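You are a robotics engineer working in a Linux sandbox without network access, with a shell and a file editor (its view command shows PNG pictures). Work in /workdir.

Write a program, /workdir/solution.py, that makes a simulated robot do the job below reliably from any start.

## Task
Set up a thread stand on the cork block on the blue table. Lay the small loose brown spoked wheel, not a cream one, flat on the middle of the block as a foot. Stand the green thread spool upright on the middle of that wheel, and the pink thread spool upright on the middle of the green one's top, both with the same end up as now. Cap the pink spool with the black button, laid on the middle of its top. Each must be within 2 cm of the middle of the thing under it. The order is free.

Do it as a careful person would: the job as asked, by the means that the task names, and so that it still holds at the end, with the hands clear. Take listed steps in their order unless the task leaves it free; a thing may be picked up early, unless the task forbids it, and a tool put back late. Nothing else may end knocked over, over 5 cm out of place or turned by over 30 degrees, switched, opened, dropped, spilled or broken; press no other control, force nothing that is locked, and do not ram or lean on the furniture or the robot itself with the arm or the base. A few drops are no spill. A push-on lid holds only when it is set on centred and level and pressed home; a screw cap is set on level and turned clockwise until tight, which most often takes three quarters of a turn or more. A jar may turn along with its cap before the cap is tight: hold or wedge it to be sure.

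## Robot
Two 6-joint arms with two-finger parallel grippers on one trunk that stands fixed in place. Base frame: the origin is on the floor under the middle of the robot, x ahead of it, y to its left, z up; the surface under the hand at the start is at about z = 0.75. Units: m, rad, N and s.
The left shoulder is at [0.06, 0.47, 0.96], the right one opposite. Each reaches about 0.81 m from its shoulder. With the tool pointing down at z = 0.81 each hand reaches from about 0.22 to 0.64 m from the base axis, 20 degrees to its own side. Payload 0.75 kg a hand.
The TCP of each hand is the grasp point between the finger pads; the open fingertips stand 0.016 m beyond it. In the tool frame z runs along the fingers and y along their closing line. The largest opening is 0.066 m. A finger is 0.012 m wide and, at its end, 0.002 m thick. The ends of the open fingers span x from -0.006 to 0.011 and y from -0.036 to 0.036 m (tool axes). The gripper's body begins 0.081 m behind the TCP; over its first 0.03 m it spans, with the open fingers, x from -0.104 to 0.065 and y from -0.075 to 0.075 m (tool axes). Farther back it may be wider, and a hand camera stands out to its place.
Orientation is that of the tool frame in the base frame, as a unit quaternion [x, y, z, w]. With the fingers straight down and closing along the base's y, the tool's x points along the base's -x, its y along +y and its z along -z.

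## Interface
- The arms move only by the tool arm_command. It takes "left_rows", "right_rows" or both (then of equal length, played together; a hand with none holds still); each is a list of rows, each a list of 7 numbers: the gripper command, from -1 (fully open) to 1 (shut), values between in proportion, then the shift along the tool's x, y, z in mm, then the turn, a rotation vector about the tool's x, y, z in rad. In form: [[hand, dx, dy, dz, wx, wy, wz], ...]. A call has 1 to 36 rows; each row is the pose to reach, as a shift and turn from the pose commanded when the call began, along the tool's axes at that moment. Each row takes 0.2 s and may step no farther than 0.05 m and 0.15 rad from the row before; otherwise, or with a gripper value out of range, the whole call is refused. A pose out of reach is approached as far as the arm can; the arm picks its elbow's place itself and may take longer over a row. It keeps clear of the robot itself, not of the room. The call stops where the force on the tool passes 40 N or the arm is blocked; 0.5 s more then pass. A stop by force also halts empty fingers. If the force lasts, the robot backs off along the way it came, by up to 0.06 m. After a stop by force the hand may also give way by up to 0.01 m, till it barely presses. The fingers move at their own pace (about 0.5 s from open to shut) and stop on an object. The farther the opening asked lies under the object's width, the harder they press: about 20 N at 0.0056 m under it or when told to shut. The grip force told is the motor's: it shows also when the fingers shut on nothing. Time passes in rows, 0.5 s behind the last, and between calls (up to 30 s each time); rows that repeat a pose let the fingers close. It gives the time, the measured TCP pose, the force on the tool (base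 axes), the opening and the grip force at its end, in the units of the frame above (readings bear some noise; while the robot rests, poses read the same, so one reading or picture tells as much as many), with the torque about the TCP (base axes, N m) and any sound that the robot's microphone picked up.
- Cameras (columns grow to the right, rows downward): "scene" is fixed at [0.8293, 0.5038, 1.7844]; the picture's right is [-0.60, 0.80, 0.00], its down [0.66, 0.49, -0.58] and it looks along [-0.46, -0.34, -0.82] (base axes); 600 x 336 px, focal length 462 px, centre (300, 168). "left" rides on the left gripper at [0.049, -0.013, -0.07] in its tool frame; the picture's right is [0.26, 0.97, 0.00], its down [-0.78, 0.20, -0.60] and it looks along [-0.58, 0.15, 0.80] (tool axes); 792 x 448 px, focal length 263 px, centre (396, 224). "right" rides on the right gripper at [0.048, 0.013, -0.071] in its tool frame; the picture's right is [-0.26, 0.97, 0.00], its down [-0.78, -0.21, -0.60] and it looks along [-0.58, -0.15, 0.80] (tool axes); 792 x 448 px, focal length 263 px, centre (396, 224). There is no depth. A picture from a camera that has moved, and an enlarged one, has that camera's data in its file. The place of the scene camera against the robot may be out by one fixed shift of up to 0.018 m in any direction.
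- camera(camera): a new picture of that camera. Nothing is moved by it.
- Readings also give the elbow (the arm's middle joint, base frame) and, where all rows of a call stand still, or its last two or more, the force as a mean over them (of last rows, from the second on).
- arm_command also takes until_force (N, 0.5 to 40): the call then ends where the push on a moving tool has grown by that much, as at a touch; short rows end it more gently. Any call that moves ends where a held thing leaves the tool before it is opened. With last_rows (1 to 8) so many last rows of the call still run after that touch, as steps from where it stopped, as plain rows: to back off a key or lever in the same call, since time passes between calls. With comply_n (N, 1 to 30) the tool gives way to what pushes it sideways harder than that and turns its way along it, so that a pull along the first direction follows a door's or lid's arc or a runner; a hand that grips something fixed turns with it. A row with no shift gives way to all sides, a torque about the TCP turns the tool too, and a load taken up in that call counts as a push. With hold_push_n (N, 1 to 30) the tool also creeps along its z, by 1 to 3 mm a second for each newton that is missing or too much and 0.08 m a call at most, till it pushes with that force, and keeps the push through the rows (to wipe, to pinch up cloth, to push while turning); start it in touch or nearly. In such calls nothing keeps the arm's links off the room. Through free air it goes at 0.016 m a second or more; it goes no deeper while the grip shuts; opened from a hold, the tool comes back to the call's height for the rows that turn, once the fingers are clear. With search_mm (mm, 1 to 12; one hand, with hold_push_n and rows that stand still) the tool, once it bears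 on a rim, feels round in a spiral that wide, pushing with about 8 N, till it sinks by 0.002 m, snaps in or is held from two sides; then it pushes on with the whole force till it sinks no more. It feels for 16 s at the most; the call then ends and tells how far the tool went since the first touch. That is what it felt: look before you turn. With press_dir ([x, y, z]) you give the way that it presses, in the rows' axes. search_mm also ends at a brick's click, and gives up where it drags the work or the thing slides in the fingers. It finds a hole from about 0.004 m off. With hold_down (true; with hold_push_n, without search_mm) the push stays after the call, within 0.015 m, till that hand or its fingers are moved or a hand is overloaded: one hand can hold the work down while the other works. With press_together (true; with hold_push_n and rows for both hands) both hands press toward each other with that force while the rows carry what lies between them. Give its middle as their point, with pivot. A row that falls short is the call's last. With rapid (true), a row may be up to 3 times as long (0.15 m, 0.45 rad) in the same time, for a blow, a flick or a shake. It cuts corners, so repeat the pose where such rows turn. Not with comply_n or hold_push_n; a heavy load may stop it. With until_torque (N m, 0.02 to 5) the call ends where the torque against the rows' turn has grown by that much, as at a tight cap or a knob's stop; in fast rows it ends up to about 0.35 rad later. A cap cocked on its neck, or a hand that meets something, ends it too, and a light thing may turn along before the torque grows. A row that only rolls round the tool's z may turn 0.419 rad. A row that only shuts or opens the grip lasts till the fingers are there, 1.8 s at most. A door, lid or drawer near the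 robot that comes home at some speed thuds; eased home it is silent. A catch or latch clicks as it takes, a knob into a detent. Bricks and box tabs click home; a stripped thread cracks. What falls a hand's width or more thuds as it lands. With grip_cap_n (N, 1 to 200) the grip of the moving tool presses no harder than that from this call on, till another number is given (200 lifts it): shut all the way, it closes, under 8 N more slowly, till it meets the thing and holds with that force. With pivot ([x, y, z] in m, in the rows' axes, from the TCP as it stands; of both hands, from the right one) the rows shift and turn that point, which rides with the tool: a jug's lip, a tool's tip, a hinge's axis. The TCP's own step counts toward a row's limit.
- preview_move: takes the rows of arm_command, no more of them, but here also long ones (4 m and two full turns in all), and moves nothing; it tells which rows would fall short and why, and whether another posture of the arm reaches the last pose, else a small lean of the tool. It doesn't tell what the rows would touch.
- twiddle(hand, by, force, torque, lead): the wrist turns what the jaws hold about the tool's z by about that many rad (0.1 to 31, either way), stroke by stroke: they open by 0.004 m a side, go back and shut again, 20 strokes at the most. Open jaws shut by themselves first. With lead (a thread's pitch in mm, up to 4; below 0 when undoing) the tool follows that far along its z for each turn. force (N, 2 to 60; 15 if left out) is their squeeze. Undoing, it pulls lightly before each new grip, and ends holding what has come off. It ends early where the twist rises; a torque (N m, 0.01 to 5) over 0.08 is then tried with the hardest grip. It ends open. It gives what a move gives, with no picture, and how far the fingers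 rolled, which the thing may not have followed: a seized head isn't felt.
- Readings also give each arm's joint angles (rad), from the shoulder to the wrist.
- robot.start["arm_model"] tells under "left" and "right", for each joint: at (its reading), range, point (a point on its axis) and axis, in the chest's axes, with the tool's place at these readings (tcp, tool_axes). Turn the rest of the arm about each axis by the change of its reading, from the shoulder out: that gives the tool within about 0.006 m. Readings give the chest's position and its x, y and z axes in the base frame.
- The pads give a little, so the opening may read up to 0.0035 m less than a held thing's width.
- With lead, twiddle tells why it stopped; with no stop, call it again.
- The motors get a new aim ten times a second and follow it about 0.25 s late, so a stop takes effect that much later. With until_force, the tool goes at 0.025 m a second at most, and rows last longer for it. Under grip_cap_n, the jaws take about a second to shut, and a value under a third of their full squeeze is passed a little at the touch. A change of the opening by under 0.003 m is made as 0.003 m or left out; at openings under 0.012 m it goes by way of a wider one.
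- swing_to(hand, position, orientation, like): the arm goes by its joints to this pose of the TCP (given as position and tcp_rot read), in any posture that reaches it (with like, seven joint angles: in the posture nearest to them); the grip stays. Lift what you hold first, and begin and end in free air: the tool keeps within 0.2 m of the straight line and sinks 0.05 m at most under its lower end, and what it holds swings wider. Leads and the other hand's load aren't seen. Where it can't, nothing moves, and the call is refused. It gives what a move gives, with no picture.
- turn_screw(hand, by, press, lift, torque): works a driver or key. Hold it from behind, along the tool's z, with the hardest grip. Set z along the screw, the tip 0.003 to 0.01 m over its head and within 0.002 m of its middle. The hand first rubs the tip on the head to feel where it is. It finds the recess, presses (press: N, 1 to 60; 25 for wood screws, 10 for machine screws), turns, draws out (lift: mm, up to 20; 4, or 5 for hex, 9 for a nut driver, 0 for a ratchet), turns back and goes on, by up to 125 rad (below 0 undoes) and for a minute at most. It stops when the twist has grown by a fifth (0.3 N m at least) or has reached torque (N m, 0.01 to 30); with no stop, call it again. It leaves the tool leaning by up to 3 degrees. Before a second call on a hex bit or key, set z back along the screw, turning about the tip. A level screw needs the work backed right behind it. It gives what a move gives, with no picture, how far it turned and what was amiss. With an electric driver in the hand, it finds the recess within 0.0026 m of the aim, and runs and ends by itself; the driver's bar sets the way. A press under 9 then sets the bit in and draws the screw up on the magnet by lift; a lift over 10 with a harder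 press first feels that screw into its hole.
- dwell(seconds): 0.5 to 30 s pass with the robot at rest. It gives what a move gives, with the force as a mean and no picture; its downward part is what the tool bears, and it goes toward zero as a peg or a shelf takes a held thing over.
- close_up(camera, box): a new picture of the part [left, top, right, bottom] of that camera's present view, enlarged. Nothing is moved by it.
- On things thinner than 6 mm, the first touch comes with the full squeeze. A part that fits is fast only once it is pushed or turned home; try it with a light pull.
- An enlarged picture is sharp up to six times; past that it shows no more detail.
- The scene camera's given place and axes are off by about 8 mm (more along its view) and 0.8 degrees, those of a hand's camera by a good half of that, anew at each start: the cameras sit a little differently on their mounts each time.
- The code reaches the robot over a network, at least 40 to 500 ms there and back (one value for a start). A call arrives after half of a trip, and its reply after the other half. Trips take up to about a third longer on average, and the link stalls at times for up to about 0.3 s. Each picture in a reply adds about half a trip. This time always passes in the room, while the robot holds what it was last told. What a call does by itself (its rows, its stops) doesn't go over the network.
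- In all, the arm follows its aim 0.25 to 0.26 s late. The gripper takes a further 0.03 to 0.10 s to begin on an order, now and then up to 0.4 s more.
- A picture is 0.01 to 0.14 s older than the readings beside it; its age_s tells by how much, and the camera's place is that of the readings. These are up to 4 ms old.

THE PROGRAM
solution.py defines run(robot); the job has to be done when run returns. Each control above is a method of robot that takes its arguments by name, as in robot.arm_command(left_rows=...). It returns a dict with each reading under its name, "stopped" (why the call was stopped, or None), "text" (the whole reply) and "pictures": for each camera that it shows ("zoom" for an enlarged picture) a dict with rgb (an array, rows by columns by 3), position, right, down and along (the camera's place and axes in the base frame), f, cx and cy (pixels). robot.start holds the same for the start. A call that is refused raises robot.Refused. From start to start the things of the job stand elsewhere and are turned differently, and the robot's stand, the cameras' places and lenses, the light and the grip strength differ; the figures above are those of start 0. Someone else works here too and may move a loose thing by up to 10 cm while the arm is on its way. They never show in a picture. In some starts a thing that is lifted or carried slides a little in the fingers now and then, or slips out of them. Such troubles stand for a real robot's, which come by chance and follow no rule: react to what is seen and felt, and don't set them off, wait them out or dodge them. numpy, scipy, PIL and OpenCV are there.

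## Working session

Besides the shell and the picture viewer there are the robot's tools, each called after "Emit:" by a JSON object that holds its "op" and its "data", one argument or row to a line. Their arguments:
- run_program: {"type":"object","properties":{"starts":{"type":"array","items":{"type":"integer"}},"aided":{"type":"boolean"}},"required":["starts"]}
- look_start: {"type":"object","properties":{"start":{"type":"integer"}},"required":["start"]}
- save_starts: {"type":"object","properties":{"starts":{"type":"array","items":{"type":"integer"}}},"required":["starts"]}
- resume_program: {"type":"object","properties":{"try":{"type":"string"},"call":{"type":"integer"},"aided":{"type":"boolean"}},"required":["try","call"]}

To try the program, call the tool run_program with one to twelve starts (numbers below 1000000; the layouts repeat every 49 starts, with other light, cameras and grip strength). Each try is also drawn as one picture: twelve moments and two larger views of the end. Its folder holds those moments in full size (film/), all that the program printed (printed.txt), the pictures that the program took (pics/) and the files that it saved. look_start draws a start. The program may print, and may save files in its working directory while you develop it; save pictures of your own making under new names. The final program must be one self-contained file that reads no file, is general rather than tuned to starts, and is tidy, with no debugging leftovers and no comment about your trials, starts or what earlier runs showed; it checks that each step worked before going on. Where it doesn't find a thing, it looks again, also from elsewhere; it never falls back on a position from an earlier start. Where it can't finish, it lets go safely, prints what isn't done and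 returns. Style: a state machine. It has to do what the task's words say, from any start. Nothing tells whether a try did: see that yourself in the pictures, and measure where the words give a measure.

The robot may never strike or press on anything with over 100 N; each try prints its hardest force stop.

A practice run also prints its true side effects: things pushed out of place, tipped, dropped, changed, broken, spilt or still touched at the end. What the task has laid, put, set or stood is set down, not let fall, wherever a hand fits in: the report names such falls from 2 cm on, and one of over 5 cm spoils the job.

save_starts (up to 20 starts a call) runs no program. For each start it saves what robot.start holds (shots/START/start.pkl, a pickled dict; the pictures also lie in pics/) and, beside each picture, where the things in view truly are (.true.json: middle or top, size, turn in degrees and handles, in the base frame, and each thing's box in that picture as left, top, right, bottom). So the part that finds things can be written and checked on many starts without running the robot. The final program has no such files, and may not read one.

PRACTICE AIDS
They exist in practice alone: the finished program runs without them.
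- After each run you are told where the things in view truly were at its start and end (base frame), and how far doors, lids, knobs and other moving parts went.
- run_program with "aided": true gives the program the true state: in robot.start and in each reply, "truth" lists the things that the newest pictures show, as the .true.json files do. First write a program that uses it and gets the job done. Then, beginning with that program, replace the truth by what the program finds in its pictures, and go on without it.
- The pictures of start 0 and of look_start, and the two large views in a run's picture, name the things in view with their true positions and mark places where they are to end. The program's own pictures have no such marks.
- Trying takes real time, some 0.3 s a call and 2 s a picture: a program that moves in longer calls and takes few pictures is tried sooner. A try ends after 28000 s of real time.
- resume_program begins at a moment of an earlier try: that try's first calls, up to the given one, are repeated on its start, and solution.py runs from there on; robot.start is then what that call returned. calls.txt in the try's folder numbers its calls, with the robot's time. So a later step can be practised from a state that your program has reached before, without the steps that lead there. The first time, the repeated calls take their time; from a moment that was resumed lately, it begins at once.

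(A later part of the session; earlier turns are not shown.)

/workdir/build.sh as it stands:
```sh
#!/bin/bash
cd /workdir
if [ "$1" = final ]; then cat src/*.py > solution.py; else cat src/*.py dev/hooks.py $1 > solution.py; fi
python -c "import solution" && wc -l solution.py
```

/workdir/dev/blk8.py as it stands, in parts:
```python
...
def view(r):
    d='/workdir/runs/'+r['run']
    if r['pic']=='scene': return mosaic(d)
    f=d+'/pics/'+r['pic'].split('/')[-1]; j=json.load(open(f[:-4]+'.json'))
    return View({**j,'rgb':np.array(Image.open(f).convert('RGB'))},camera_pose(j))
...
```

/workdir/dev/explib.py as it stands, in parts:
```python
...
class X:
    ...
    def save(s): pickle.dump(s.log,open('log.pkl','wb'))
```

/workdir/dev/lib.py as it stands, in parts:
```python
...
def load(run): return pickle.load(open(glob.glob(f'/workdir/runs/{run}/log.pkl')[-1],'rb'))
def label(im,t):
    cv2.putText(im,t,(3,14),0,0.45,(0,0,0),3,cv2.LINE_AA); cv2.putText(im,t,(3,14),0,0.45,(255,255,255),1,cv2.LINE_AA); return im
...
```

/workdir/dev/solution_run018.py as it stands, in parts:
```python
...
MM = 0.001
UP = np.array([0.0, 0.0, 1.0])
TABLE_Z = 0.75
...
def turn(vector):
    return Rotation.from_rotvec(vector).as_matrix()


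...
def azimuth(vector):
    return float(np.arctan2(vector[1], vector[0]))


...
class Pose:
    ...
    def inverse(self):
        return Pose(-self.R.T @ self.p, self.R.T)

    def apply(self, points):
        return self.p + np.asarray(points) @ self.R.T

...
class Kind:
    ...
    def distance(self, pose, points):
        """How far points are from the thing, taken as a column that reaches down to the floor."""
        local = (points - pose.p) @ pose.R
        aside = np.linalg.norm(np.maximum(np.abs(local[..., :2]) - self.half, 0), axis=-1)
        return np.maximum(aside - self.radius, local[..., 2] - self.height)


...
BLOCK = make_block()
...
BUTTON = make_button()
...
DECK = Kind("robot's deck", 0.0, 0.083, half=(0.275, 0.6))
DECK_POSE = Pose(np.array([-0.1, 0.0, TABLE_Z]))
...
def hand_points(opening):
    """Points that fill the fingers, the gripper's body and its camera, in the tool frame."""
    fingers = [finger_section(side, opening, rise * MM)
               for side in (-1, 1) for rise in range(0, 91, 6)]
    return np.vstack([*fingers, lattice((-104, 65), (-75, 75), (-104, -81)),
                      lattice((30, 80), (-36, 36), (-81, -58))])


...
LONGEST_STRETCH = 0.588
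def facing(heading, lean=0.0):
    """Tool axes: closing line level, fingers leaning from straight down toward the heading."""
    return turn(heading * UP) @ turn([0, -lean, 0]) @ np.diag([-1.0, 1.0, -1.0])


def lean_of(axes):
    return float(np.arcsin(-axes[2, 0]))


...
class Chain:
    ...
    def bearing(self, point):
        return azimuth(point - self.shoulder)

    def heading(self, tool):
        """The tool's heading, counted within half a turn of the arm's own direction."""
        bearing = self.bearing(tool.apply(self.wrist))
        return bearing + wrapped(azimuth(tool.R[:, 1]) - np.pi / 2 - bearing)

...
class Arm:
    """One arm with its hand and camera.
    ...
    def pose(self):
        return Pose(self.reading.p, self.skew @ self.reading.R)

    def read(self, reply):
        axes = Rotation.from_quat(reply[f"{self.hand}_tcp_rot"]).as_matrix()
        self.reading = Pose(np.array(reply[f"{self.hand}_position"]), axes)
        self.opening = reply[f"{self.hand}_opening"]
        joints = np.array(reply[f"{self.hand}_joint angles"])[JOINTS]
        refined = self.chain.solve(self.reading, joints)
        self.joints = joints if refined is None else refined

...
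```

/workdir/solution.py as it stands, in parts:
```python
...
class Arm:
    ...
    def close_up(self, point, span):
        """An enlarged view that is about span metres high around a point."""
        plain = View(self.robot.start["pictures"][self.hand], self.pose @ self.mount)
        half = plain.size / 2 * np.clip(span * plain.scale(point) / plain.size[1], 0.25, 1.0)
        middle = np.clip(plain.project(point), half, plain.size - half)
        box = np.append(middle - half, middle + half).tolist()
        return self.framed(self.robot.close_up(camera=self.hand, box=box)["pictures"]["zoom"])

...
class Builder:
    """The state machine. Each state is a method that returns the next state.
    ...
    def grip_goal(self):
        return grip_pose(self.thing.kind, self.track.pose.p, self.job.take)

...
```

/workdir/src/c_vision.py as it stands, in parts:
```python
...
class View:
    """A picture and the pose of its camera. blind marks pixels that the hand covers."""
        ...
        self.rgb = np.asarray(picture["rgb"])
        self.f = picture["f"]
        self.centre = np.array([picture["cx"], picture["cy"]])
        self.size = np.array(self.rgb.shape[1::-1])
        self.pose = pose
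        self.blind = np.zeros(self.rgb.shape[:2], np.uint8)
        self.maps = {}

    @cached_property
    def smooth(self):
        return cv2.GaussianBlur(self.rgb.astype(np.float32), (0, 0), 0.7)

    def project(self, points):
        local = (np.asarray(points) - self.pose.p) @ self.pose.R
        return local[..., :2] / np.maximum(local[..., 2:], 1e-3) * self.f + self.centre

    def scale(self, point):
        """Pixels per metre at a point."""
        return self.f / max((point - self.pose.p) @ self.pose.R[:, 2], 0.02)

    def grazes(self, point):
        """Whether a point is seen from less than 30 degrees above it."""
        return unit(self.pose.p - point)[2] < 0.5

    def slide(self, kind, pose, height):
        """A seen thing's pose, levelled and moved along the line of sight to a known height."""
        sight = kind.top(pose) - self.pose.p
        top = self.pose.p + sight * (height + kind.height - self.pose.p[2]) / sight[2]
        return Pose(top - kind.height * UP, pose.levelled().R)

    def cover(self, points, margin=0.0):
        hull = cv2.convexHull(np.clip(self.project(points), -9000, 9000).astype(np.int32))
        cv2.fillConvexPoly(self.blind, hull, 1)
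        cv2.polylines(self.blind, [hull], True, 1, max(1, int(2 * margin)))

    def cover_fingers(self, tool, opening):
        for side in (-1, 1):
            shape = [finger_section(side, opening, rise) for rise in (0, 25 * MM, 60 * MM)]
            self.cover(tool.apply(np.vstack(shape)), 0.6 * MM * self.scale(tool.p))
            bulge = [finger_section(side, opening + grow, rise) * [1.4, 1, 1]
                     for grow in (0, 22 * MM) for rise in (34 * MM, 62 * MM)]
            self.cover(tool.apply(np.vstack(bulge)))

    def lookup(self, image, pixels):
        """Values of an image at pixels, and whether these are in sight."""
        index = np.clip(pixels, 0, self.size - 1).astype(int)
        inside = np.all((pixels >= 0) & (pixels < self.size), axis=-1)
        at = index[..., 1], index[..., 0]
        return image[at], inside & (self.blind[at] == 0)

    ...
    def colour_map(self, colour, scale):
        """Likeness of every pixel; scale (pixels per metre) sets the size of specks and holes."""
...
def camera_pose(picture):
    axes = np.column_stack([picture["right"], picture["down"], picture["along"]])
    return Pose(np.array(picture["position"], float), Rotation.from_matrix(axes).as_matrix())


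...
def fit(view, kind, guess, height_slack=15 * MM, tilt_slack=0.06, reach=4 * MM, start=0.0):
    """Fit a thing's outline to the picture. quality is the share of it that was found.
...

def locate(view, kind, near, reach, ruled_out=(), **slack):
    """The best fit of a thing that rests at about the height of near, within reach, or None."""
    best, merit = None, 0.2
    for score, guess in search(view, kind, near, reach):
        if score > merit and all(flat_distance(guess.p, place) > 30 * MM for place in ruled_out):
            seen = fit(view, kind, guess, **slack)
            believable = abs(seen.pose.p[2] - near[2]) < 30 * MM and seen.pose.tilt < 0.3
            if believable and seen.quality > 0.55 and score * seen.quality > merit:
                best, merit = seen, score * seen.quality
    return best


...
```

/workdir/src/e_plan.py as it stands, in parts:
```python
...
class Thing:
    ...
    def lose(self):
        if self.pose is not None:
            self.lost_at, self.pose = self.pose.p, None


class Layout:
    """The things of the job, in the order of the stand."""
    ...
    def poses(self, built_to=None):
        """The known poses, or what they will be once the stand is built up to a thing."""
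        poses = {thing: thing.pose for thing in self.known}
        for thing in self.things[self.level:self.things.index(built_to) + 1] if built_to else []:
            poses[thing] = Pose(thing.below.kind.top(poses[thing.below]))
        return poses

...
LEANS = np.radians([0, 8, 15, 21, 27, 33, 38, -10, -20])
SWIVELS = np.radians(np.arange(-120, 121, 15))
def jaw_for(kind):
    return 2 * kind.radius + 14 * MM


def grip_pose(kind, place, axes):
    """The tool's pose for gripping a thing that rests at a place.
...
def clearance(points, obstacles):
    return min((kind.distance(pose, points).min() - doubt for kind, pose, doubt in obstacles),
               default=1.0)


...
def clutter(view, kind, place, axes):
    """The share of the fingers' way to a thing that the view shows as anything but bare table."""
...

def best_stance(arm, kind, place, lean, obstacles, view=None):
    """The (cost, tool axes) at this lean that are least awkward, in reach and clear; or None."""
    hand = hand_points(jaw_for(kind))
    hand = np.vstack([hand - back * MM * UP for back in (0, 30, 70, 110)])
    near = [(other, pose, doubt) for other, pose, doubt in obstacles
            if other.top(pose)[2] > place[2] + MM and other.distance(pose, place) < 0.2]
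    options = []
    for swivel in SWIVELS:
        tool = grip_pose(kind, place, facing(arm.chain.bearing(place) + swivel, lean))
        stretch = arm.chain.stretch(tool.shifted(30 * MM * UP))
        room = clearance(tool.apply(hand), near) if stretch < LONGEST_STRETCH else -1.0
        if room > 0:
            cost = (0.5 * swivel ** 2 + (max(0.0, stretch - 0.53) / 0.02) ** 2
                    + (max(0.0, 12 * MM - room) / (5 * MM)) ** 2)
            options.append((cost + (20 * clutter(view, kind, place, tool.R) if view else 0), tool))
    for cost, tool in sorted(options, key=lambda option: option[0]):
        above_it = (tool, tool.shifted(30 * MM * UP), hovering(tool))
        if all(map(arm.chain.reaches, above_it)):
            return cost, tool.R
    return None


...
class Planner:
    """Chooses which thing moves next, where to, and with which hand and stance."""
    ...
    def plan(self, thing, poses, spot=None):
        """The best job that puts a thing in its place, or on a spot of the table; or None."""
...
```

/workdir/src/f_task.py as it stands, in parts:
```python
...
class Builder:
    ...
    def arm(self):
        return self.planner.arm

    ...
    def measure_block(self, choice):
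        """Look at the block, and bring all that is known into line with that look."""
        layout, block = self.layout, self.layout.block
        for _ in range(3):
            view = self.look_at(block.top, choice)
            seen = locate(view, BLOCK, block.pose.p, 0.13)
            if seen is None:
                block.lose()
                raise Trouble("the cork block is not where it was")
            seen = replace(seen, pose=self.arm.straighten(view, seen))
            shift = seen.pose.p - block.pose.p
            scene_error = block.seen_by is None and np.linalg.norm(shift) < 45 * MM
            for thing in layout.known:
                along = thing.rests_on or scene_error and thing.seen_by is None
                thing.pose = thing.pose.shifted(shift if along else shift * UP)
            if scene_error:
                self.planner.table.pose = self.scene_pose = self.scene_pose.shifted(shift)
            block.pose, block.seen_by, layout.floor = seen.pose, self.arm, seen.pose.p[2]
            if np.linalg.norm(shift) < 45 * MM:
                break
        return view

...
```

```bash
cd /workdir; cp -r src dev/src_v2; grep -n "locate(" src/*.py; python3 - <<'EOF'
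import re
def sub(path, old, new):
    s=open(path).read(); assert s.count(old)==1,(path,old,s.count(old)); open(path,'w').write(s.replace(old,new))

sub('src/c_vision.py','''def locate(view, kind, near, reach, ruled_out=(), **slack):
    """The best fit of a thing that rests at about the height of near, within reach, or None."""
    best, merit = None, 0.2
''','''def locate(view, kind, near, reach, ruled_out=()):
    """The best fit of a thing that rests at about the height of near, within reach, or None.

    Plain wood looks much like cork, so the block has to match better than the others.
    """
    best, merit = None, 0.35 if kind is BLOCK else 0.2
''')
sub('src/c_vision.py','seen = fit(view, kind, guess, **slack)\n            believable','seen = fit(view, kind, guess)\n            believable')
sub('src/c_vision.py','''    def project(self, points):
''','''    @cached_property
    def table_top(self):
        """Marks the blue table with all that lies on it."""
        blue = (self.colour_map("blue", 1.0) > 0.5).astype(np.uint8)
        regions = cv2.findContours(blue, cv2.RETR_EXTERNAL, cv2.CHAIN_APPROX_SIMPLE)[0]
        if regions:
            cv2.fillConvexPoly(blue, cv2.convexHull(max(regions, key=cv2.contourArea)), 1)
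        return blue

    def project(self, points):
''')
sub('src/e_plan.py','''def best_stance(''','''def overhang(view, points):
    """The share of points that the view shows beyond the table, where furniture may stand."""
    under = points * [1, 1, 0] + TABLE_Z * UP
    table, seen = view.lookup(view.table_top, view.project(under))
    return float(np.mean((table == 0) & seen & (DECK.distance(DECK_POSE, under) > 0.12)))


def best_stance(''')
sub('src/e_plan.py','''        room = clearance(tool.apply(hand), near) if stretch < LONGEST_STRETCH else -1.0
''','''        swept = tool.apply(hand)
        room = clearance(swept, near) if stretch < LONGEST_STRETCH else -1.0
''')
sub('src/e_plan.py','''            options.append((cost + (20 * clutter(view, kind, place, tool.R) if view else 0), tool))
''','''            if view:
                cost += 20 * clutter(view, kind, place, tool.R) + 30 * overhang(view, swept)
            options.append((cost, tool))
''')
sub('src/f_task.py','''            if seen is None:
                block.lose()
''','''            if seen is None:
                block.misses.append(block.pose.p)
                block.lose()
''')
EOF
cat > dev/ov.py <<'EOF'
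from edge import *
start=pickle.load(open('/workdir/shots/47/start.pkl','rb'))
class Rb: pass
rb=Rb(); rb.start=start
arms=[Arm(rb,'left'),Arm(rb,'right')]
f='/workdir/runs/018_start47/pics/175_right.png'; j=json.load(open(f[:-4]+'.json'))
v=View({**j,'rgb':np.array(Image.open(f).convert('RGB'))},camera_pose(j))
v.cover_fingers(v.pose@arms[1].mount.inverse(),0.066)
seen=locate(v,BUTTON,np.array([0.451,-0.31,0.75]),0.05); b=v.slide(BUTTON,seen.pose,0.75); print(b.p)
lay=Layout(); z=0.75
for t in lay.things[:4]:
    t.pose=Pose(np.array([0.425,0.045,z]),turn(np.radians(-107)*UP)); t.rests_on=t.below; t.seen_by=arms[1]; z+=t.kind.height
lay.button.pose=b; lay.button.seen_by=arms[1]
v.cover(b.apply(BUTTON.hull))
pl=Planner(arms,lay); pl.arm=arms[1]; pl.closely={lay.button:v}
real=overhang
hand=hand_points(jaw_for(BUTTON)); hand=np.vstack([hand-k*MM*UP for k in (0,30,70,110)])
im=v.rgb.copy(); im[v.table_top==0]//=2
import lib
for name,fn,col in (('old',lambda v,p:0,(255,0,0)),('new',real,(0,255,0))):
    lib.overhang=fn
    job=pl.plan(lay.button,lay.poses()); tool=grip_pose(BUTTON,b.p,job.take); P=tool.apply(hand)
    low=P[P[:,2]<0.9]
    print(name,job.arm.hand,'cost %.1f lean %.0f heading %.0f overhang %.2f'%(job.cost,np.degrees(lean_of(job.take)),np.degrees(job.arm.chain.heading(tool)),real(v,P)),'min y of points under 0.9:',low[:,1].min().round(3))
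    h=cv2.convexHull(np.clip(v.project(P*[1,1,0]+0.75*UP),-3000,3000).astype(np.int32)); cv2.polylines(im,[h],True,col,2)
Image.fromarray(im).save('ov.png')
for lean in LEANS[:7]:
    print('lean %.0f'%np.degrees(lean),' '.join('%d:%.2f'%(round(np.degrees(s)),real(v,grip_pose(BUTTON,b.p,facing(arms[1].chain.bearing(b.p)+s,lean)).apply(hand))) for s in SWIVELS))
EOF
cd dev; python3 ov.py
```

```text
src/c_vision.py:323:def locate(view, kind, near, reach, ruled_out=(), **slack):
src/e_plan.py:111:                seen = locate(view, thing.kind, middle, reach, ruled_out)
src/f_task.py:131:        seen = locate(view, kind, near, reach)
src/f_task.py:189:            seen = locate(view, BLOCK, block.pose.p, 0.13)
src/f_task.py:314:                seen = locate(view, other.kind, other.pose.p, 35 * MM)
[ 0.46 -0.32  0.75]
old right cost 6.5 lean 27 heading 51 overhang 0.39 min y of points under 0.9: -0.469
new right cost 8.4 lean 33 heading -54 overhang 0.02 min y of points under 0.9: -0.392
lean 0 -120:0.26 -105:0.29 -90:0.28 -75:0.26 -60:0.23 -45:0.21 -30:0.20 -15:0.19 0:0.17 15:0.17 30:0.18 45:0.19 60:0.20 75:0.21 90:0.19 105:0.18 120:0.17
lean 8 -120:0.19 -105:0.20 -90:0.19 -75:0.17 -60:0.17 -45:0.17 -30:0.18 -15:0.19 0:0.21 15:0.24 30:0.27 45:0.31 60:0.32 75:0.34 90:0.32 105:0.28 120:0.24
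lean 15 -120:0.12 -105:0.12 -90:0.11 -75:0.11 -60:0.12 -45:0.13 -30:0.15 -15:0.18 0:0.22 15:0.27 30:0.33 45:0.38 60:0.41 75:0.44 90:0.42 105:0.37 120:0.32
lean 21 -120:0.05 -105:0.06 -90:0.06 -75:0.07 -60:0.09 -45:0.11 -30:0.13 -15:0.16 0:0.22 15:0.29 30:0.36 45:0.43 60:0.48 75:0.52 90:0.50 105:0.46 120:0.39
lean 27 -120:0.02 -105:0.02 -90:0.03 -75:0.04 -60:0.06 -45:0.08 -30:0.11 -15:0.15 0:0.22 15:0.30 30:0.39 45:0.48 60:0.56 75:0.61 90:0.58 105:0.54 120:0.46
lean 33 -120:0.00 -105:0.00 -90:0.01 -75:0.02 -60:0.03 -45:0.06 -30:0.09 -15:0.13 0:0.21 15:0.30 30:0.41 45:0.53 60:0.63 75:0.70 90:0.68 105:0.62 120:0.52
lean 38 -120:0.00 -105:0.00 -90:0.00 -75:0.01 -60:0.02 -45:0.04 -30:0.07 -15:0.12 0:0.19 15:0.29 30:0.42 45:0.57 60:0.69 75:0.77 90:0.75 105:0.68 120:0.57
```

View /workdir/dev/ov.png

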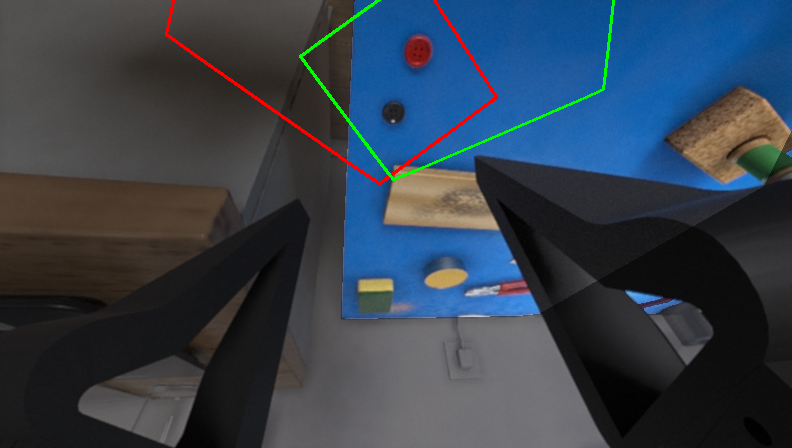

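```bash
cd /workdir; python3 - <<'EOF'
p='src/e_plan.py'; s=open(p).read()
old="cost += 20 * clutter(view, kind, place, tool.R) + 30 * overhang(view, swept)"
assert s.count(old)==1
open(p,'w').write(s.replace(old,"cost += 20 * clutter(view, kind, place, tool.R) + 70 * overhang(view, swept) ** 2"))
EOF
cd dev; python3 ov.py | head -3; cat > ov2.py <<'EOF'
from edge import *
from multiprocessing import Pool
hand=hand_points(0.04); hand=np.vstack([hand-k*MM*UP for k in (0,30,70,110)])
def one(d):
    s=int(d.split('start')[1]); start=pickle.load(open(f'/workdir/shots/{s%49}/start.pkl','rb')); res=[]
    for f in sorted(glob.glob(d+'/pics/*_left.png')+glob.glob(d+'/pics/*_right.png')):
        if '000_' in f: continue
        h='left' if 'left' in f[-9:] else 'right'
        j=json.load(open(f[:-4]+'.json')); pose=camera_pose(j)
        if pose.p[2]<0.93: continue
        v=View({**j,'rgb':np.array(Image.open(f).convert('RGB'))},pose)
        rd=Pose(np.array(start[h+'_position']),Rotation.from_quat(start[h+'_tcp_rot']).as_matrix())
        tool=pose@(rd.inverse()@camera_pose(start['pictures'][h])).inverse(); v.cover_fingers(tool,0.066)
        aim=tool.p+tool.R[:,2]*(0.75-tool.p[2])/tool.R[2,2]
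        b=azimuth(aim-[0.06,0.47 if h=='left' else -0.47,0])
        t=time.process_time()
        o=[overhang(v,grip_pose(BUTTON,aim,facing(b+sw,0.3)).apply(hand)) for sw in (-1.0,0,1.0)]
        res.append((f,aim,o,time.process_time()-t,v.table_top.mean()))
    return res
if __name__=='__main__':
    with Pool(2) as P: R=sum(P.map(one,sorted(glob.glob('/workdir/runs/01[1-8]_*'))),[])
    m=np.array([max(r[2]) for r in R]); print(len(R),'views; share>0.03:',(m>0.03).sum(),' >0.1:',(m>0.1).sum(),'cpu',np.mean([r[3] for r in R]))
    for r in sorted(R,key=lambda r:-max(r[2]))[:45]: print(r[0][14:],r[1][:2],np.array(r[2]))
EOF
python3 ov2.py
```

```text
[ 0.46 -0.32  0.75]
old right cost 6.5 lean 27 heading 51 overhang 0.39 min y of points under 0.9: -0.469
new right cost 7.1 lean 27 heading -24 overhang 0.08 min y of points under 0.9: -0.406
985 views; share>0.03: 31  >0.1: 20 cpu 0.021126283149238607
018_start47/pics/188_right.png [ 0.45 -0.32] [0.12 0.22 0.42]
018_start47/pics/175_right.png [ 0.45 -0.31] [0.11 0.2  0.41]
013_start12/pics/153_left.png [0.41 0.13] [0.4  0.26 0.16]
017_start70/pics/185_right.png [ 0.45 -0.08] [0.28 0.27 0.35]
013_start37/pics/075_left.png [0.42 0.15] [0.35 0.15 0.07]
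017_start72/pics/018_left.png [ 0.56 -0.03] [0.28 0.26 0.34]
016_start61/pics/152_left.png [0.4  0.13] [0.26 0.18 0.08]
013_start37/pics/115_left.png [ 0.5  -0.01] [0.23 0.1  0.06]
011_start5/pics/184_right.png [ 0.52 -0.02] [0.19 0.14 0.15]
011_start6/pics/063_right.png [ 0.47 -0.02] [0.15 0.16 0.18]
017_start66/pics/085_right.png [ 0.51 -0.05] [0.06 0.09 0.16]
016_start52/pics/150_right.png [ 0.47 -0.25] [0.01 0.03 0.15]
011_start6/pics/187_right.png [ 0.47 -0.02] [0.11 0.12 0.14]
013_start34/pics/252_right.png [ 0.41 -0.31] [0.01 0.02 0.14]
011_start6/pics/107_right.png [ 0.47 -0.02] [0.1  0.12 0.14]
017_start70/pics/145_right.png [ 0.45 -0.08] [0.1  0.1  0.13]
011_start3/pics/166_right.png [ 0.47 -0.26] [0.   0.02 0.13]
013_start8/pics/151_right.png [0.53 0.02] [0.09 0.11 0.12]
018_start48/pics/157_right.png [ 0.5  -0.03] [0.09 0.11 0.11]
016_start52/pics/147_right.png [ 0.48 -0.01] [0.08 0.1  0.09]
016_start52/pics/186_right.png [ 0.48 -0.01] [0.07 0.1  0.09]
013_start8/pics/200_right.png [0.52 0.03] [0.06 0.08 0.09]
012_start21/pics/184_right.png [ 0.46 -0.3 ] [0.   0.01 0.09]
011_start6/pics/147_right.png [ 0.47 -0.02] [0.04 0.06 0.08]
013_start12/pics/110_left.png [0.41 0.13] [0.07 0.06 0.01]
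013_start19/pics/172_right.png [ 0.45 -0.25] [0.   0.01 0.07]
018_start47/pics/172_right.png [ 0.42 -0.25] [0.   0.01 0.06]
013_start13/pics/156_right.png [0.52 0.06] [0.05 0.04 0.03]
017_start70/pics/148_right.png [ 0.44 -0.29] [0.   0.   0.05]
016_start61/pics/109_left.png [0.41 0.14] [0.04 0.03 0.01]
016_start51/pics/021_left.png [ 0.3  -0.09] [0.03 0.01 0.04]
018_start79/pics/021_left.png [ 0.31 -0.08] [0.03 0.02 0.03]
018_start47/pics/156_right.png [ 0.42 -0.24] [0.   0.   0.03]
014_start83/pics/202_right.png [ 0.5  -0.28] [0.   0.   0.03]
014_start83/pics/199_right.png [ 0.36 -0.28] [0.   0.   0.02]
013_start37/pics/072_left.png [ 0.49 -0.04] [0.02 0.01 0.  ]
014_start83/pics/271_right.png [ 0.5  -0.28] [0.   0.   0.02]
014_start83/pics/269_right.png [ 0.36 -0.28] [0.   0.   0.01]
016_start58/pics/191_right.png [ 0.4  -0.07] [0.01 0.   0.  ]
016_start63/pics/169_right.png [ 0.41 -0.22] [0.   0.   0.01]
011_start15/pics/161_right.png [ 0.4  -0.27] [0. 0. 0.]
016_start51/pics/113_left.png [ 0.4  -0.08] [0. 0. 0.]
016_start54/pics/193_right.png [ 0.5  -0.17] [0. 0. 0.]
013_start34/pics/089_right.png [ 0.24 -0.29] [0. 0. 0.]
011_start14/pics/167_right.png [ 0.41 -0.21] [0. 0. 0.]
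```

```bash
cd /workdir/dev; cat > ov3.py <<'EOF'
from edge import *
fs=['013_start12/pics/153_left','017_start70/pics/185_right','013_start37/pics/075_left','017_start72/pics/018_left','011_start5/pics/184_right','011_start6/pics/063_right','016_start51/pics/021_left','018_start48/pics/157_right','013_start8/pics/151_right']
tiles=[]
for f in fs:
    f='/workdir/runs/'+f; j=json.load(open(f+'.json')); v=View({**j,'rgb':np.array(Image.open(f+'.png').convert('RGB'))},camera_pose(j))
    im=v.rgb.copy(); c=cv2.findContours(v.table_top,cv2.RETR_EXTERNAL,cv2.CHAIN_APPROX_SIMPLE)[0]; cv2.drawContours(im,c,-1,(255,0,0),3)
    tiles.append(label(cv2.resize(im,(528,299),interpolation=cv2.INTER_AREA),f[14:]))
Image.fromarray(np.vstack([np.hstack(tiles[i:i+3]) for i in (0,3,6)])).save('ov.png')
EOF
python3 ov3.py
```

```text
(no output)
```

View /workdir/dev/ov.png

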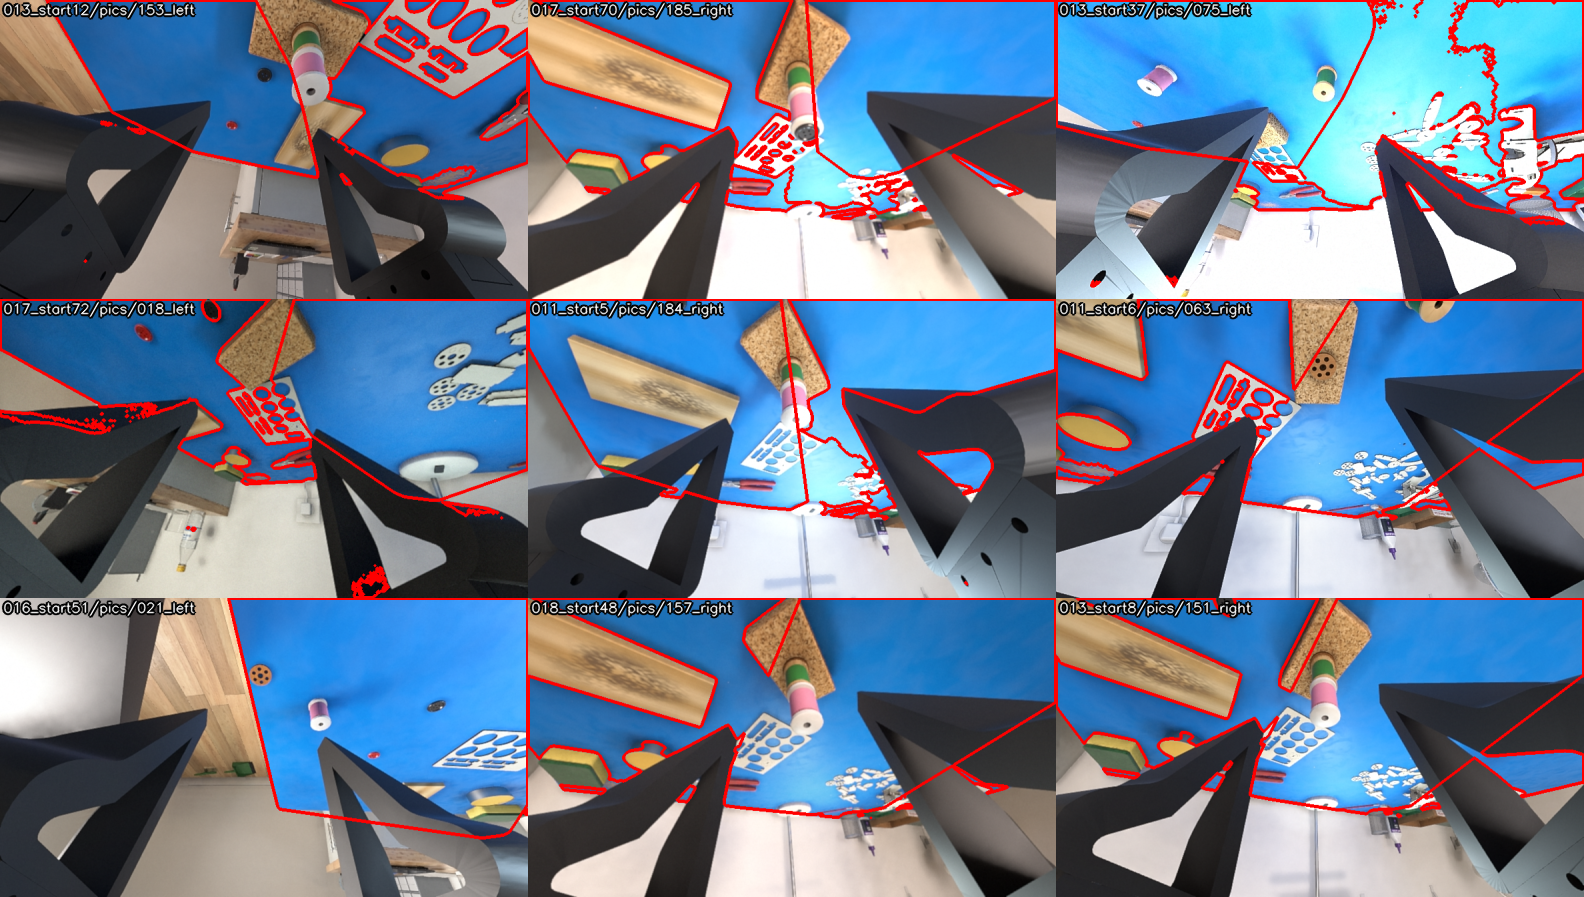

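```bash
cd /workdir; python3 - <<'EOF'
p='src/c_vision.py'; s=open(p).read()
old='''        if regions:
            cv2.fillConvexPoly(blue, cv2.convexHull(max(regions, key=cv2.contourArea)), 1)
'''
new='''        large = [region for region in regions if cv2.contourArea(region) > 0.01 * blue.size]
        if large:
            cv2.fillConvexPoly(blue, cv2.convexHull(np.vstack(large)), 1)
'''
assert s.count(old)==1
open(p,'w').write(s.replace(old,new))
EOF
cd dev; python3 ov.py | head -3; python3 ov2.py | head -24
```

```text
[ 0.46 -0.32  0.75]
old right cost 6.5 lean 27 heading 51 overhang 0.39 min y of points under 0.9: -0.469
new right cost 7.1 lean 27 heading -24 overhang 0.08 min y of points under 0.9: -0.406
985 views; share>0.03: 12  >0.1: 6 cpu 0.02235004661218277
018_start47/pics/188_right.png [ 0.45 -0.32] [0.12 0.22 0.42]
018_start47/pics/175_right.png [ 0.45 -0.31] [0.11 0.2  0.41]
013_start37/pics/115_left.png [ 0.5  -0.01] [0.23 0.1  0.06]
016_start52/pics/150_right.png [ 0.47 -0.25] [0.01 0.03 0.15]
013_start34/pics/252_right.png [ 0.41 -0.31] [0.01 0.02 0.14]
011_start3/pics/166_right.png [ 0.47 -0.26] [0.   0.02 0.13]
012_start21/pics/184_right.png [ 0.46 -0.3 ] [0.   0.01 0.09]
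013_start19/pics/172_right.png [ 0.45 -0.25] [0.   0.01 0.07]
018_start47/pics/172_right.png [ 0.42 -0.25] [0.   0.01 0.06]
017_start70/pics/148_right.png [ 0.44 -0.29] [0.   0.   0.05]
016_start61/pics/109_left.png [0.41 0.14] [0.04 0.03 0.01]
016_start51/pics/021_left.png [ 0.3  -0.09] [0.03 0.01 0.04]
013_start12/pics/153_left.png [0.41 0.13] [0.03 0.03 0.01]
018_start79/pics/021_left.png [ 0.31 -0.08] [0.03 0.02 0.03]
018_start47/pics/156_right.png [ 0.42 -0.24] [0.   0.   0.03]
014_start83/pics/202_right.png [ 0.5  -0.28] [0.   0.   0.03]
014_start83/pics/199_right.png [ 0.36 -0.28] [0.   0.   0.02]
013_start37/pics/072_left.png [ 0.49 -0.04] [0.02 0.01 0.  ]
014_start83/pics/271_right.png [ 0.5  -0.28] [0.   0.   0.02]
014_start83/pics/269_right.png [ 0.36 -0.28] [0.   0.   0.01]
016_start63/pics/169_right.png [ 0.41 -0.22] [0.   0.   0.01]
011_start15/pics/161_right.png [ 0.4  -0.27] [0. 0. 0.]
016_start51/pics/113_left.png [ 0.4  -0.08] [0. 0. 0.]
```

```bash
cd /workdir; ./build.sh final; awk 'length>100' solution.py; diff <(cat dev/src_v2/*.py) solution.py
```

```text
1691 solution.py
289a290,299
>     @cached_property
>     def table_top(self):
>         """Marks the blue table with all that lies on it."""
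>         blue = (self.colour_map("blue", 1.0) > 0.5).astype(np.uint8)
>         regions = cv2.findContours(blue, cv2.RETR_EXTERNAL, cv2.CHAIN_APPROX_SIMPLE)[0]
>         large = [region for region in regions if cv2.contourArea(region) > 0.01 * blue.size]
>         if large:
>             cv2.fillConvexPoly(blue, cv2.convexHull(np.vstack(large)), 1)
>         return blue
> 
564,566c574,579
< def locate(view, kind, near, reach, ruled_out=(), **slack):
<     """The best fit of a thing that rests at about the height of near, within reach, or None."""
<     best, merit = None, 0.2
---
> def locate(view, kind, near, reach, ruled_out=()):
>     """The best fit of a thing that rests at about the height of near, within reach, or None.
> 
>     Plain wood looks much like cork, so the block has to match better than the others.
>     """
>     best, merit = None, 0.35 if kind is BLOCK else 0.2
569c582
<             seen = fit(view, kind, guess, **slack)
---
>             seen = fit(view, kind, guess)
1098a1112,1118
> def overhang(view, points):
>     """The share of points that the view shows beyond the table, where furniture may stand."""
>     under = points * [1, 1, 0] + TABLE_Z * UP
>     table, seen = view.lookup(view.table_top, view.project(under))
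>     return float(np.mean((table == 0) & seen & (DECK.distance(DECK_POSE, under) > 0.12)))
> 
> 
1109c1129,1130
<         room = clearance(tool.apply(hand), near) if stretch < LONGEST_STRETCH else -1.0
---
>         swept = tool.apply(hand)
>         room = clearance(swept, near) if stretch < LONGEST_STRETCH else -1.0
1113c1134,1136
<             options.append((cost + (20 * clutter(view, kind, place, tool.R) if view else 0), tool))
---
>             if view:
>                 cost += 20 * clutter(view, kind, place, tool.R) + 70 * overhang(view, swept) ** 2
>             options.append((cost, tool))
1396a1420
>                 block.misses.append(block.pose.p)
```

Emit:
{"op": "run_program", "data": {
  "starts": [47,41,43,52,34,21]
}}

```text
start 47: the program ran to its end; ended at 309 s after 176 calls; force stops 0; side effects: none; picture: runs/022_start47/film.png
truly, at the start (base frame, m): spare wheel middle [0.329, -0.015, 0.751], turned -16.0 degrees; sanding block middle [0.427, 0.045, 0.765], turned -107.0 degrees; thread spool middle [0.33, 0.038, 0.771], turned 60.0 degrees; thread spool middle [0.437, -0.198, 0.771], turned 137.0 degrees; button middle [0.423, -0.242, 0.752], turned -165.0 degrees; button middle [0.4, -0.3, 0.752], turned -90.0 degrees; display base middle [0.555, -0.205, 0.756], turned -90.0 degrees; plywood sheet middle [0.625, 0.015, 0.751], turned -8.0 degrees; hub disc middle [0.666, 0.046, 0.751], turned -8.0 degrees; spoked wheel middle [0.604, 0.268, 0.751], turned 6.0 degrees; axle bar middle [0.583, 0.33, 0.751], turned -80.0 degrees; tin of beeswax middle [0.73, -0.17, 0.762], turned -90.0 degrees; spoked wheel middle [0.653, 0.268, 0.751], turned 10.0 degrees
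truly, at the end (base frame, m): spare wheel middle [0.426, 0.045, 0.781], turned 9.0 degrees; sanding block middle [0.427, 0.045, 0.765], turned -107.0 degrees; thread spool middle [0.426, 0.045, 0.804], turned 58.0 degrees; thread spool middle [0.426, 0.045, 0.847], turned -172.0 degrees; button middle [0.425, 0.045, 0.87], turned -111.0 degrees; kitchen scale tare button middle [0.534, -0.635, 0.909], slid to -0.0 (shut 0.0, open 0.002); button middle [0.4, -0.3, 0.752], turned -90.0 degrees; kitchen scale middle [0.62, -0.58, 0.899], turned -90.0 degrees; front bumper middle [0.543, 0.377, 0.751], turned -12.0 degrees; wood chip middle [0.528, 0.324, 0.751], turned -102.0 degrees; plywood trial strip middle [0.505, -0.81, 0.891], turned -90.0 degrees
truly, parts that move: kitchen scale tare button slides from 0 (shut) to 2 (open) mm: -0 at the start, -0 to -0 on the way, -0 at the end
The thread stand is built. Off the middle: brown wheel 0.4 mm, green spool 1.2 mm, pink spool 1.2 mm, black button 1.4 mm

start 41: the program ran to its end; ended at 344 s after 190 calls; force stops 0; side effects: none; picture: runs/022_start41/film.png
truly, at the start (base frame, m): spare wheel middle [0.322, 0.002, 0.751], turned -80.0 degrees; sanding block middle [0.541, 0.101, 0.765], turned 100.0 degrees; thread spool middle [0.261, 0.096, 0.771], turned 116.0 degrees; thread spool middle [0.374, -0.028, 0.771], turned -128.0 degrees; button middle [0.423, -0.047, 0.752], turned -153.0 degrees; button middle [0.4, -0.157, 0.752], turned -90.0 degrees; front bumper middle [0.543, 0.327, 0.751], turned -12.0 degrees; axle bar middle [0.583, 0.28, 0.751], turned -80.0 degrees; spoked wheel middle [0.604, 0.218, 0.751], turned 6.0 degrees; rear bumper middle [0.567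, 0.36, 0.751], turned -49.0 degrees; display base middle [0.555, -0.255, 0.756], turned -90.0 degrees; hub disc middle [0.594, 0.322, 0.751], turned -132.0 degrees; nose panel middle [0.612, 0.29, 0.751], turned -101.0 degrees; hub disc middle [0.586, 0.383, 0.751], turned -25.0 degrees; floor plate middle [0.647, 0.251, 0.754], turned -123.0 degrees; seat side middle [0.642, 0.274, 0.751], turned -68.0 degrees
truly, at the end (base frame, m): spare wheel middle [0.538, 0.102, 0.781], turned -102.0 degrees; sanding block middle [0.541, 0.101, 0.765], turned 100.0 degrees; thread spool middle [0.538, 0.1, 0.804], turned -175.0 degrees; thread spool middle [0.537, 0.1, 0.847], turned -109.0 degrees; button middle [0.538, 0.1, 0.87], turned -125.0 degrees; kitchen scale tare button middle [0.534, -0.685, 0.909], slid to -0.0 (shut 0.0, open 0.002); kitchen scale middle [0.62, -0.63, 0.899], turned -90.0 degrees; front bumper middle [0.543, 0.327, 0.751], turned -12.0 degrees; rear bumper middle [0.567, 0.36, 0.751], turned -49.0 degrees; button middle [0.4, -0.157, 0.752], turned -90.0 degrees
truly, parts that move: kitchen scale tare button slides from 0 (shut) to 2 (open) mm: -0 at the start, -0 to -0 on the way, -0 at the end
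INSPECT: the cork block is not where it was
APPROACH: the black button is no longer where it was
The thread stand is built. Off the middle: brown wheel 2.4 mm, green spool 2.2 mm, pink spool 1.9 mm, black button 0.4 mm

start 43: the program ran to its end; ended at 291 s after 177 calls; force stops 0; side effects: none; picture: runs/022_start43/film.png
truly, at the start (base frame, m): spare wheel middle [0.262, -0.047, 0.751], turned 157.0 degrees; sanding block middle [0.493, -0.014, 0.765], turned -34.0 degrees; thread spool middle [0.291, 0.172, 0.771], turned -106.0 degrees; thread spool middle [0.317, -0.161, 0.771], turned 130.0 degrees; button middle [0.377, -0.19, 0.752], turned -90.0 degrees; button middle [0.347, -0.28, 0.752], turned -90.0 degrees; display base middle [0.605, -0.305, 0.756], turned -90.0 degrees; front bumper middle [0.593, 0.277, 0.751], turned -12.0 degrees; plywood sheet middle [0.675, -0.085, 0.751], turned -8.0 degrees; axle bar middle [0.633, 0.23, 0.751], turned -80.0 degrees; spoked wheel middle [0.654, 0.168, 0.751], turned 6.0 degrees; rear bumper middle [0.617, 0.31, 0.751], turned -49.0 degrees; hub disc middle [0.644, 0.272, 0.751], turned -132.0 degrees; nose panel middle [0.662, 0.24, 0.751], turned -101.0 degrees; hub disc middle [0.716, -0.055, 0.751], turned -8.0 degrees; hub disc middle [0.636, 0.333, 0.751], turned -25.0 degrees
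truly, at the end (base frame, m): spare wheel middle [0.493, -0.013, 0.781], turned -139.0 degrees; sanding block middle [0.493, -0.014, 0.765], turned -34.0 degrees; thread spool middle [0.493, -0.015, 0.804], turned -58.0 degrees; thread spool middle [0.494, -0.013, 0.847], turned 98.0 degrees; button middle [0.493, -0.014, 0.87], turned -55.0 degrees; button middle [0.347, -0.28, 0.752], turned -90.0 degrees
The thread stand is built. Off the middle: brown wheel 1.1 mm, green spool 1.5 mm, pink spool 1.4 mm, black button 1.3 mm

start 52: the program ran to its end; ended at 261 s after 164 calls; force stops 0; side effects: none; picture: runs/022_start52/film.png
truly, at the start (base frame, m): spare wheel middle [0.454, -0.202, 0.751], turned -29.0 degrees; sanding block middle [0.475, -0.028, 0.765], turned -118.0 degrees; thread spool middle [0.371, -0.041, 0.771], turned 18.0 degrees; thread spool middle [0.279, -0.172, 0.771], turned 27.0 degrees; button middle [0.472, -0.263, 0.752], turned -108.0 degrees; button middle [0.45, -0.341, 0.752], turned -90.0 degrees; display base middle [0.605, -0.205, 0.756], turned -90.0 degrees; kitchen scale middle [0.67, -0.58, 0.899], turned -90.0 degrees; plywood sheet middle [0.675, 0.015, 0.751], turned -8.0 degrees
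truly, at the end (base frame, m): spare wheel middle [0.475, -0.027, 0.781], turned -17.0 degrees; sanding block middle [0.475, -0.028, 0.765], turned -118.0 degrees; thread spool middle [0.476, -0.024, 0.804], turned 10.0 degrees; thread spool middle [0.476, -0.024, 0.847], turned -27.0 degrees; button middle [0.477, -0.024, 0.87], turned -57.0 degrees; button middle [0.45, -0.341, 0.752], turned -90.0 degrees; kitchen scale tare button middle [0.584, -0.635, 0.909], slid to -0.0 (shut 0.0, open 0.002); kitchen scale middle [0.67, -0.58, 0.899], turned -90.0 degrees; front bumper middle [0.593, 0.377, 0.751], turned -12.0 degrees
truly, parts that move: kitchen scale tare button slides from 0 (shut) to 2 (open) mm: -0 at the start, -0 to -0 on the way, -0 at the end
The thread stand is built. Off the middle: brown wheel 0.8 mm, green spool 2.0 mm, pink spool 0.6 mm, black button 0.7 mm

start 34: the program ran to its end; ended at 360 s after 175 calls; force stops 0; side effects: none; picture: runs/022_start34/film.png
truly, at the start (base frame, m): spare wheel middle [0.231, -0.269, 0.751], turned -152.0 degrees; sanding block middle [0.411, -0.188, 0.765], turned 62.0 degrees; thread spool middle [0.438, -0.029, 0.771], turned -138.0 degrees; thread spool middle [0.287, -0.209, 0.771], turned -102.0 degrees; button middle [0.429, -0.301, 0.752], turned -76.0 degrees; button middle [0.4, -0.378, 0.752], turned -90.0 degrees; display base middle [0.555, -0.255, 0.756], turned -90.0 degrees; plywood sheet middle [0.625, -0.035, 0.751], turned -8.0 degrees; kitchen scale middle [0.62, -0.63, 0.899], turned -90.0 degrees; hub disc middle [0.666, -0.004, 0.751], turned -8.0 degrees
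truly, at the end (base frame, m): spare wheel middle [0.41, -0.188, 0.781], turned 75.0 degrees; sanding block middle [0.411, -0.188, 0.765], turned 62.0 degrees; thread spool middle [0.411, -0.188, 0.804], turned -146.0 degrees; thread spool middle [0.411, -0.187, 0.847], turned -69.0 degrees; button middle [0.411, -0.187, 0.87], turned -62.0 degrees; button middle [0.4, -0.378, 0.752], turned -90.0 degrees; kitchen scale tare button middle [0.534, -0.685, 0.909], slid to -0.0 (shut 0.0, open 0.002); kitchen scale middle [0.62, -0.63, 0.899], turned -90.0 degrees; front bumper middle [0.543, 0.327, 0.751], turned -12.0 degrees; rear bumper middle [0.567, 0.36, 0.751], turned -49.0 degrees; side panel middle [0.635, 0.44, 0.807], turned 18.0 degrees; hub disc middle [0.586, 0.383, 0.751], turned -25.0 degrees
truly, parts that move: kitchen scale tare button slides from 0 (shut) to 2 (open) mm: -0 at the start, -0 to -0 on the way, -0 at the end
APPROACH: the pink spool is no longer where it was
The thread stand is built. Off the middle: brown wheel 1.1 mm, green spool 0.7 mm, pink spool 1.0 mm, black button 0.1 mm

start 21: the program ran to its end; ended at 368 s after 209 calls; force stops 0; side effects: none; picture: runs/022_start21/film.png
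truly, at the start (base frame, m): spare wheel middle [0.294, -0.116, 0.751], turned -58.0 degrees; sanding block middle [0.441, -0.097, 0.765], turned -177.0 degrees; thread spool middle [0.231, 0.034, 0.771], turned 128.0 degrees; thread spool middle [0.327, -0.177, 0.771], turned -160.0 degrees; button middle [0.433, -0.306, 0.752], turned 27.0 degrees; button middle [0.4, -0.381, 0.752], turned -90.0 degrees; display base middle [0.555, -0.255, 0.756], turned -90.0 degrees; kitchen scale middle [0.62, -0.63, 0.899], turned -90.0 degrees; plywood sheet middle [0.625, -0.035, 0.751], turned -8.0 degrees
truly, at the end (base frame, m): spare wheel middle [0.44, -0.099, 0.781], turned -86.0 degrees; sanding block middle [0.441, -0.097, 0.765], turned -177.0 degrees; thread spool middle [0.44, -0.1, 0.804], turned 92.0 degrees; thread spool middle [0.44, -0.101, 0.847], turned -163.0 degrees; button middle [0.442, -0.101, 0.87], turned 47.0 degrees; button middle [0.4, -0.381, 0.752], turned -90.0 degrees; kitchen scale middle [0.62, -0.63, 0.899], turned -90.0 degrees; front bumper middle [0.543, 0.327, 0.751], turned -12.0 degrees; rear bumper middle [0.567, 0.36, 0.751], turned -49.0 degrees; side panel middle [0.635, 0.44, 0.807], turned 18.0 degrees; hub disc middle [0.586, 0.383, 0.751], turned -25.0 degrees
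APPROACH: the green spool is no longer where it was
The thread stand is built. Off the middle: brown wheel 1.7 mm, green spool 2.0 mm, pink spool 1.5 mm, black button 0.9 mm
```

```bash
cd /workdir; cp solution.py dev/solution_v3.py; cat > dev/res.py <<'EOF'


def run(robot):
    print(sorted(robot.start))
    pictures = {c: robot.camera(camera=c)["pictures"][c] for c in ("scene", "left", "right")}
    robot.start["pictures"] = pictures
    b = Builder(robot)
    b.disturbed = True
    approach = b.approach
    def traced():
        tool = b.grip_goal()
        print("approach", b.thing.name, b.arm.hand, np.round(tool.p, 3), "lean %.0f heading %.0f" % (np.degrees(lean_of(tool.R)), np.degrees(b.arm.chain.heading(tool))))
        state = approach()
        robot.close_up(camera="scene", box=[0, 60, 260, 280])
        return state
    b.approach = traced
    b.run()
EOF
cat src/*.py dev/res.py > solution.py
```

```text
(no output)
```

Emit:
{"op": "resume_program", "data": {
  "try": "018_start47",
  "call": 139
}}

```text
start 47: the program ran to its end; ended at 473 s after 100 calls; force stops 0; side effects: none; picture: runs/023_start47/film.png
truly, at the start (base frame, m): spare wheel middle [0.329, -0.015, 0.751], turned -16.0 degrees; sanding block middle [0.427, 0.045, 0.765], turned -107.0 degrees; thread spool middle [0.33, 0.038, 0.771], turned 60.0 degrees; thread spool middle [0.437, -0.198, 0.771], turned 137.0 degrees; button middle [0.423, -0.242, 0.752], turned -165.0 degrees; button middle [0.4, -0.3, 0.752], turned -90.0 degrees; display base middle [0.555, -0.205, 0.756], turned -90.0 degrees; plywood sheet middle [0.625, 0.015, 0.751], turned -8.0 degrees; hub disc middle [0.666, 0.046, 0.751], turned -8.0 degrees; spoked wheel middle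 [0.604, 0.268, 0.751], turned 6.0 degrees; axle bar middle [0.583, 0.33, 0.751], turned -80.0 degrees; tin of beeswax middle [0.73, -0.17, 0.762], turned -90.0 degrees; spoked wheel middle [0.653, 0.268, 0.751], turned 10.0 degrees
truly, at the end (base frame, m): spare wheel middle [0.424, 0.046, 0.781], turned 9.0 degrees; sanding block middle [0.427, 0.045, 0.765], turned -107.0 degrees; thread spool middle [0.425, 0.044, 0.804], turned 69.0 degrees; thread spool middle [0.424, 0.045, 0.847], turned -171.0 degrees; button middle [0.451, -0.31, 0.752], turned -164.0 degrees; kitchen scale tare button middle [0.534, -0.635, 0.909], slid to -0.0 (shut 0.0, open 0.002); button middle [0.4, -0.3, 0.752], turned -90.0 degrees; kitchen scale middle [0.62, -0.58, 0.899], turned -90.0 degrees; plywood trial strip middle [0.505, -0.81, 0.891], turned -90.0 degrees
truly, parts that move: kitchen scale tare button slides from 0 (shut) to 2 (open) mm: -0 at the start, -0 to -0 on the way, -0 at the end
['arm_model', 'chest axes', 'chest position', 'clock', 'left_elbow', 'left_finger_force', 'left_ft_torque', 'left_joint angles', 'left_opening', 'left_position', 'left_tcp_rot', 'left_wrist_force', 'pictures', "right joints allow a turn about the tool's z of", 'right_elbow', 'right_finger_force', 'right_ft_torque', 'right_joint angles', 'right_opening', 'right_position', 'right_tcp_rot', 'right_wrist_force', 'stopped', 'text']
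FIND: the brown wheel is nowhere to be seen
FIND: the brown wheel is nowhere to be seen
FIND: the brown wheel is nowhere to be seen
Not done. Not in place: brown wheel, green spool, pink spool, black button
```

```bash
cd /workdir; python3 - <<'EOF'
p='dev/res.py'; s=open(p).read()
s=s.replace("    print(sorted(robot.start))\n","")
s=s.replace("    b.disturbed = True\n","""    b.disturbed = True
    z = TABLE_Z
    for t in b.layout.things[:4]:
        t.pose, t.rests_on = Pose(np.array([0.426, 0.045, z]), turn(np.radians(-107) * UP)), t.below
        z += t.kind.height
    b.planner.arm = b.arms[1]
""")
open(p,'w').write(s)
EOF
cat src/*.py dev/res.py > solution.py
```

```text
(no output)
```

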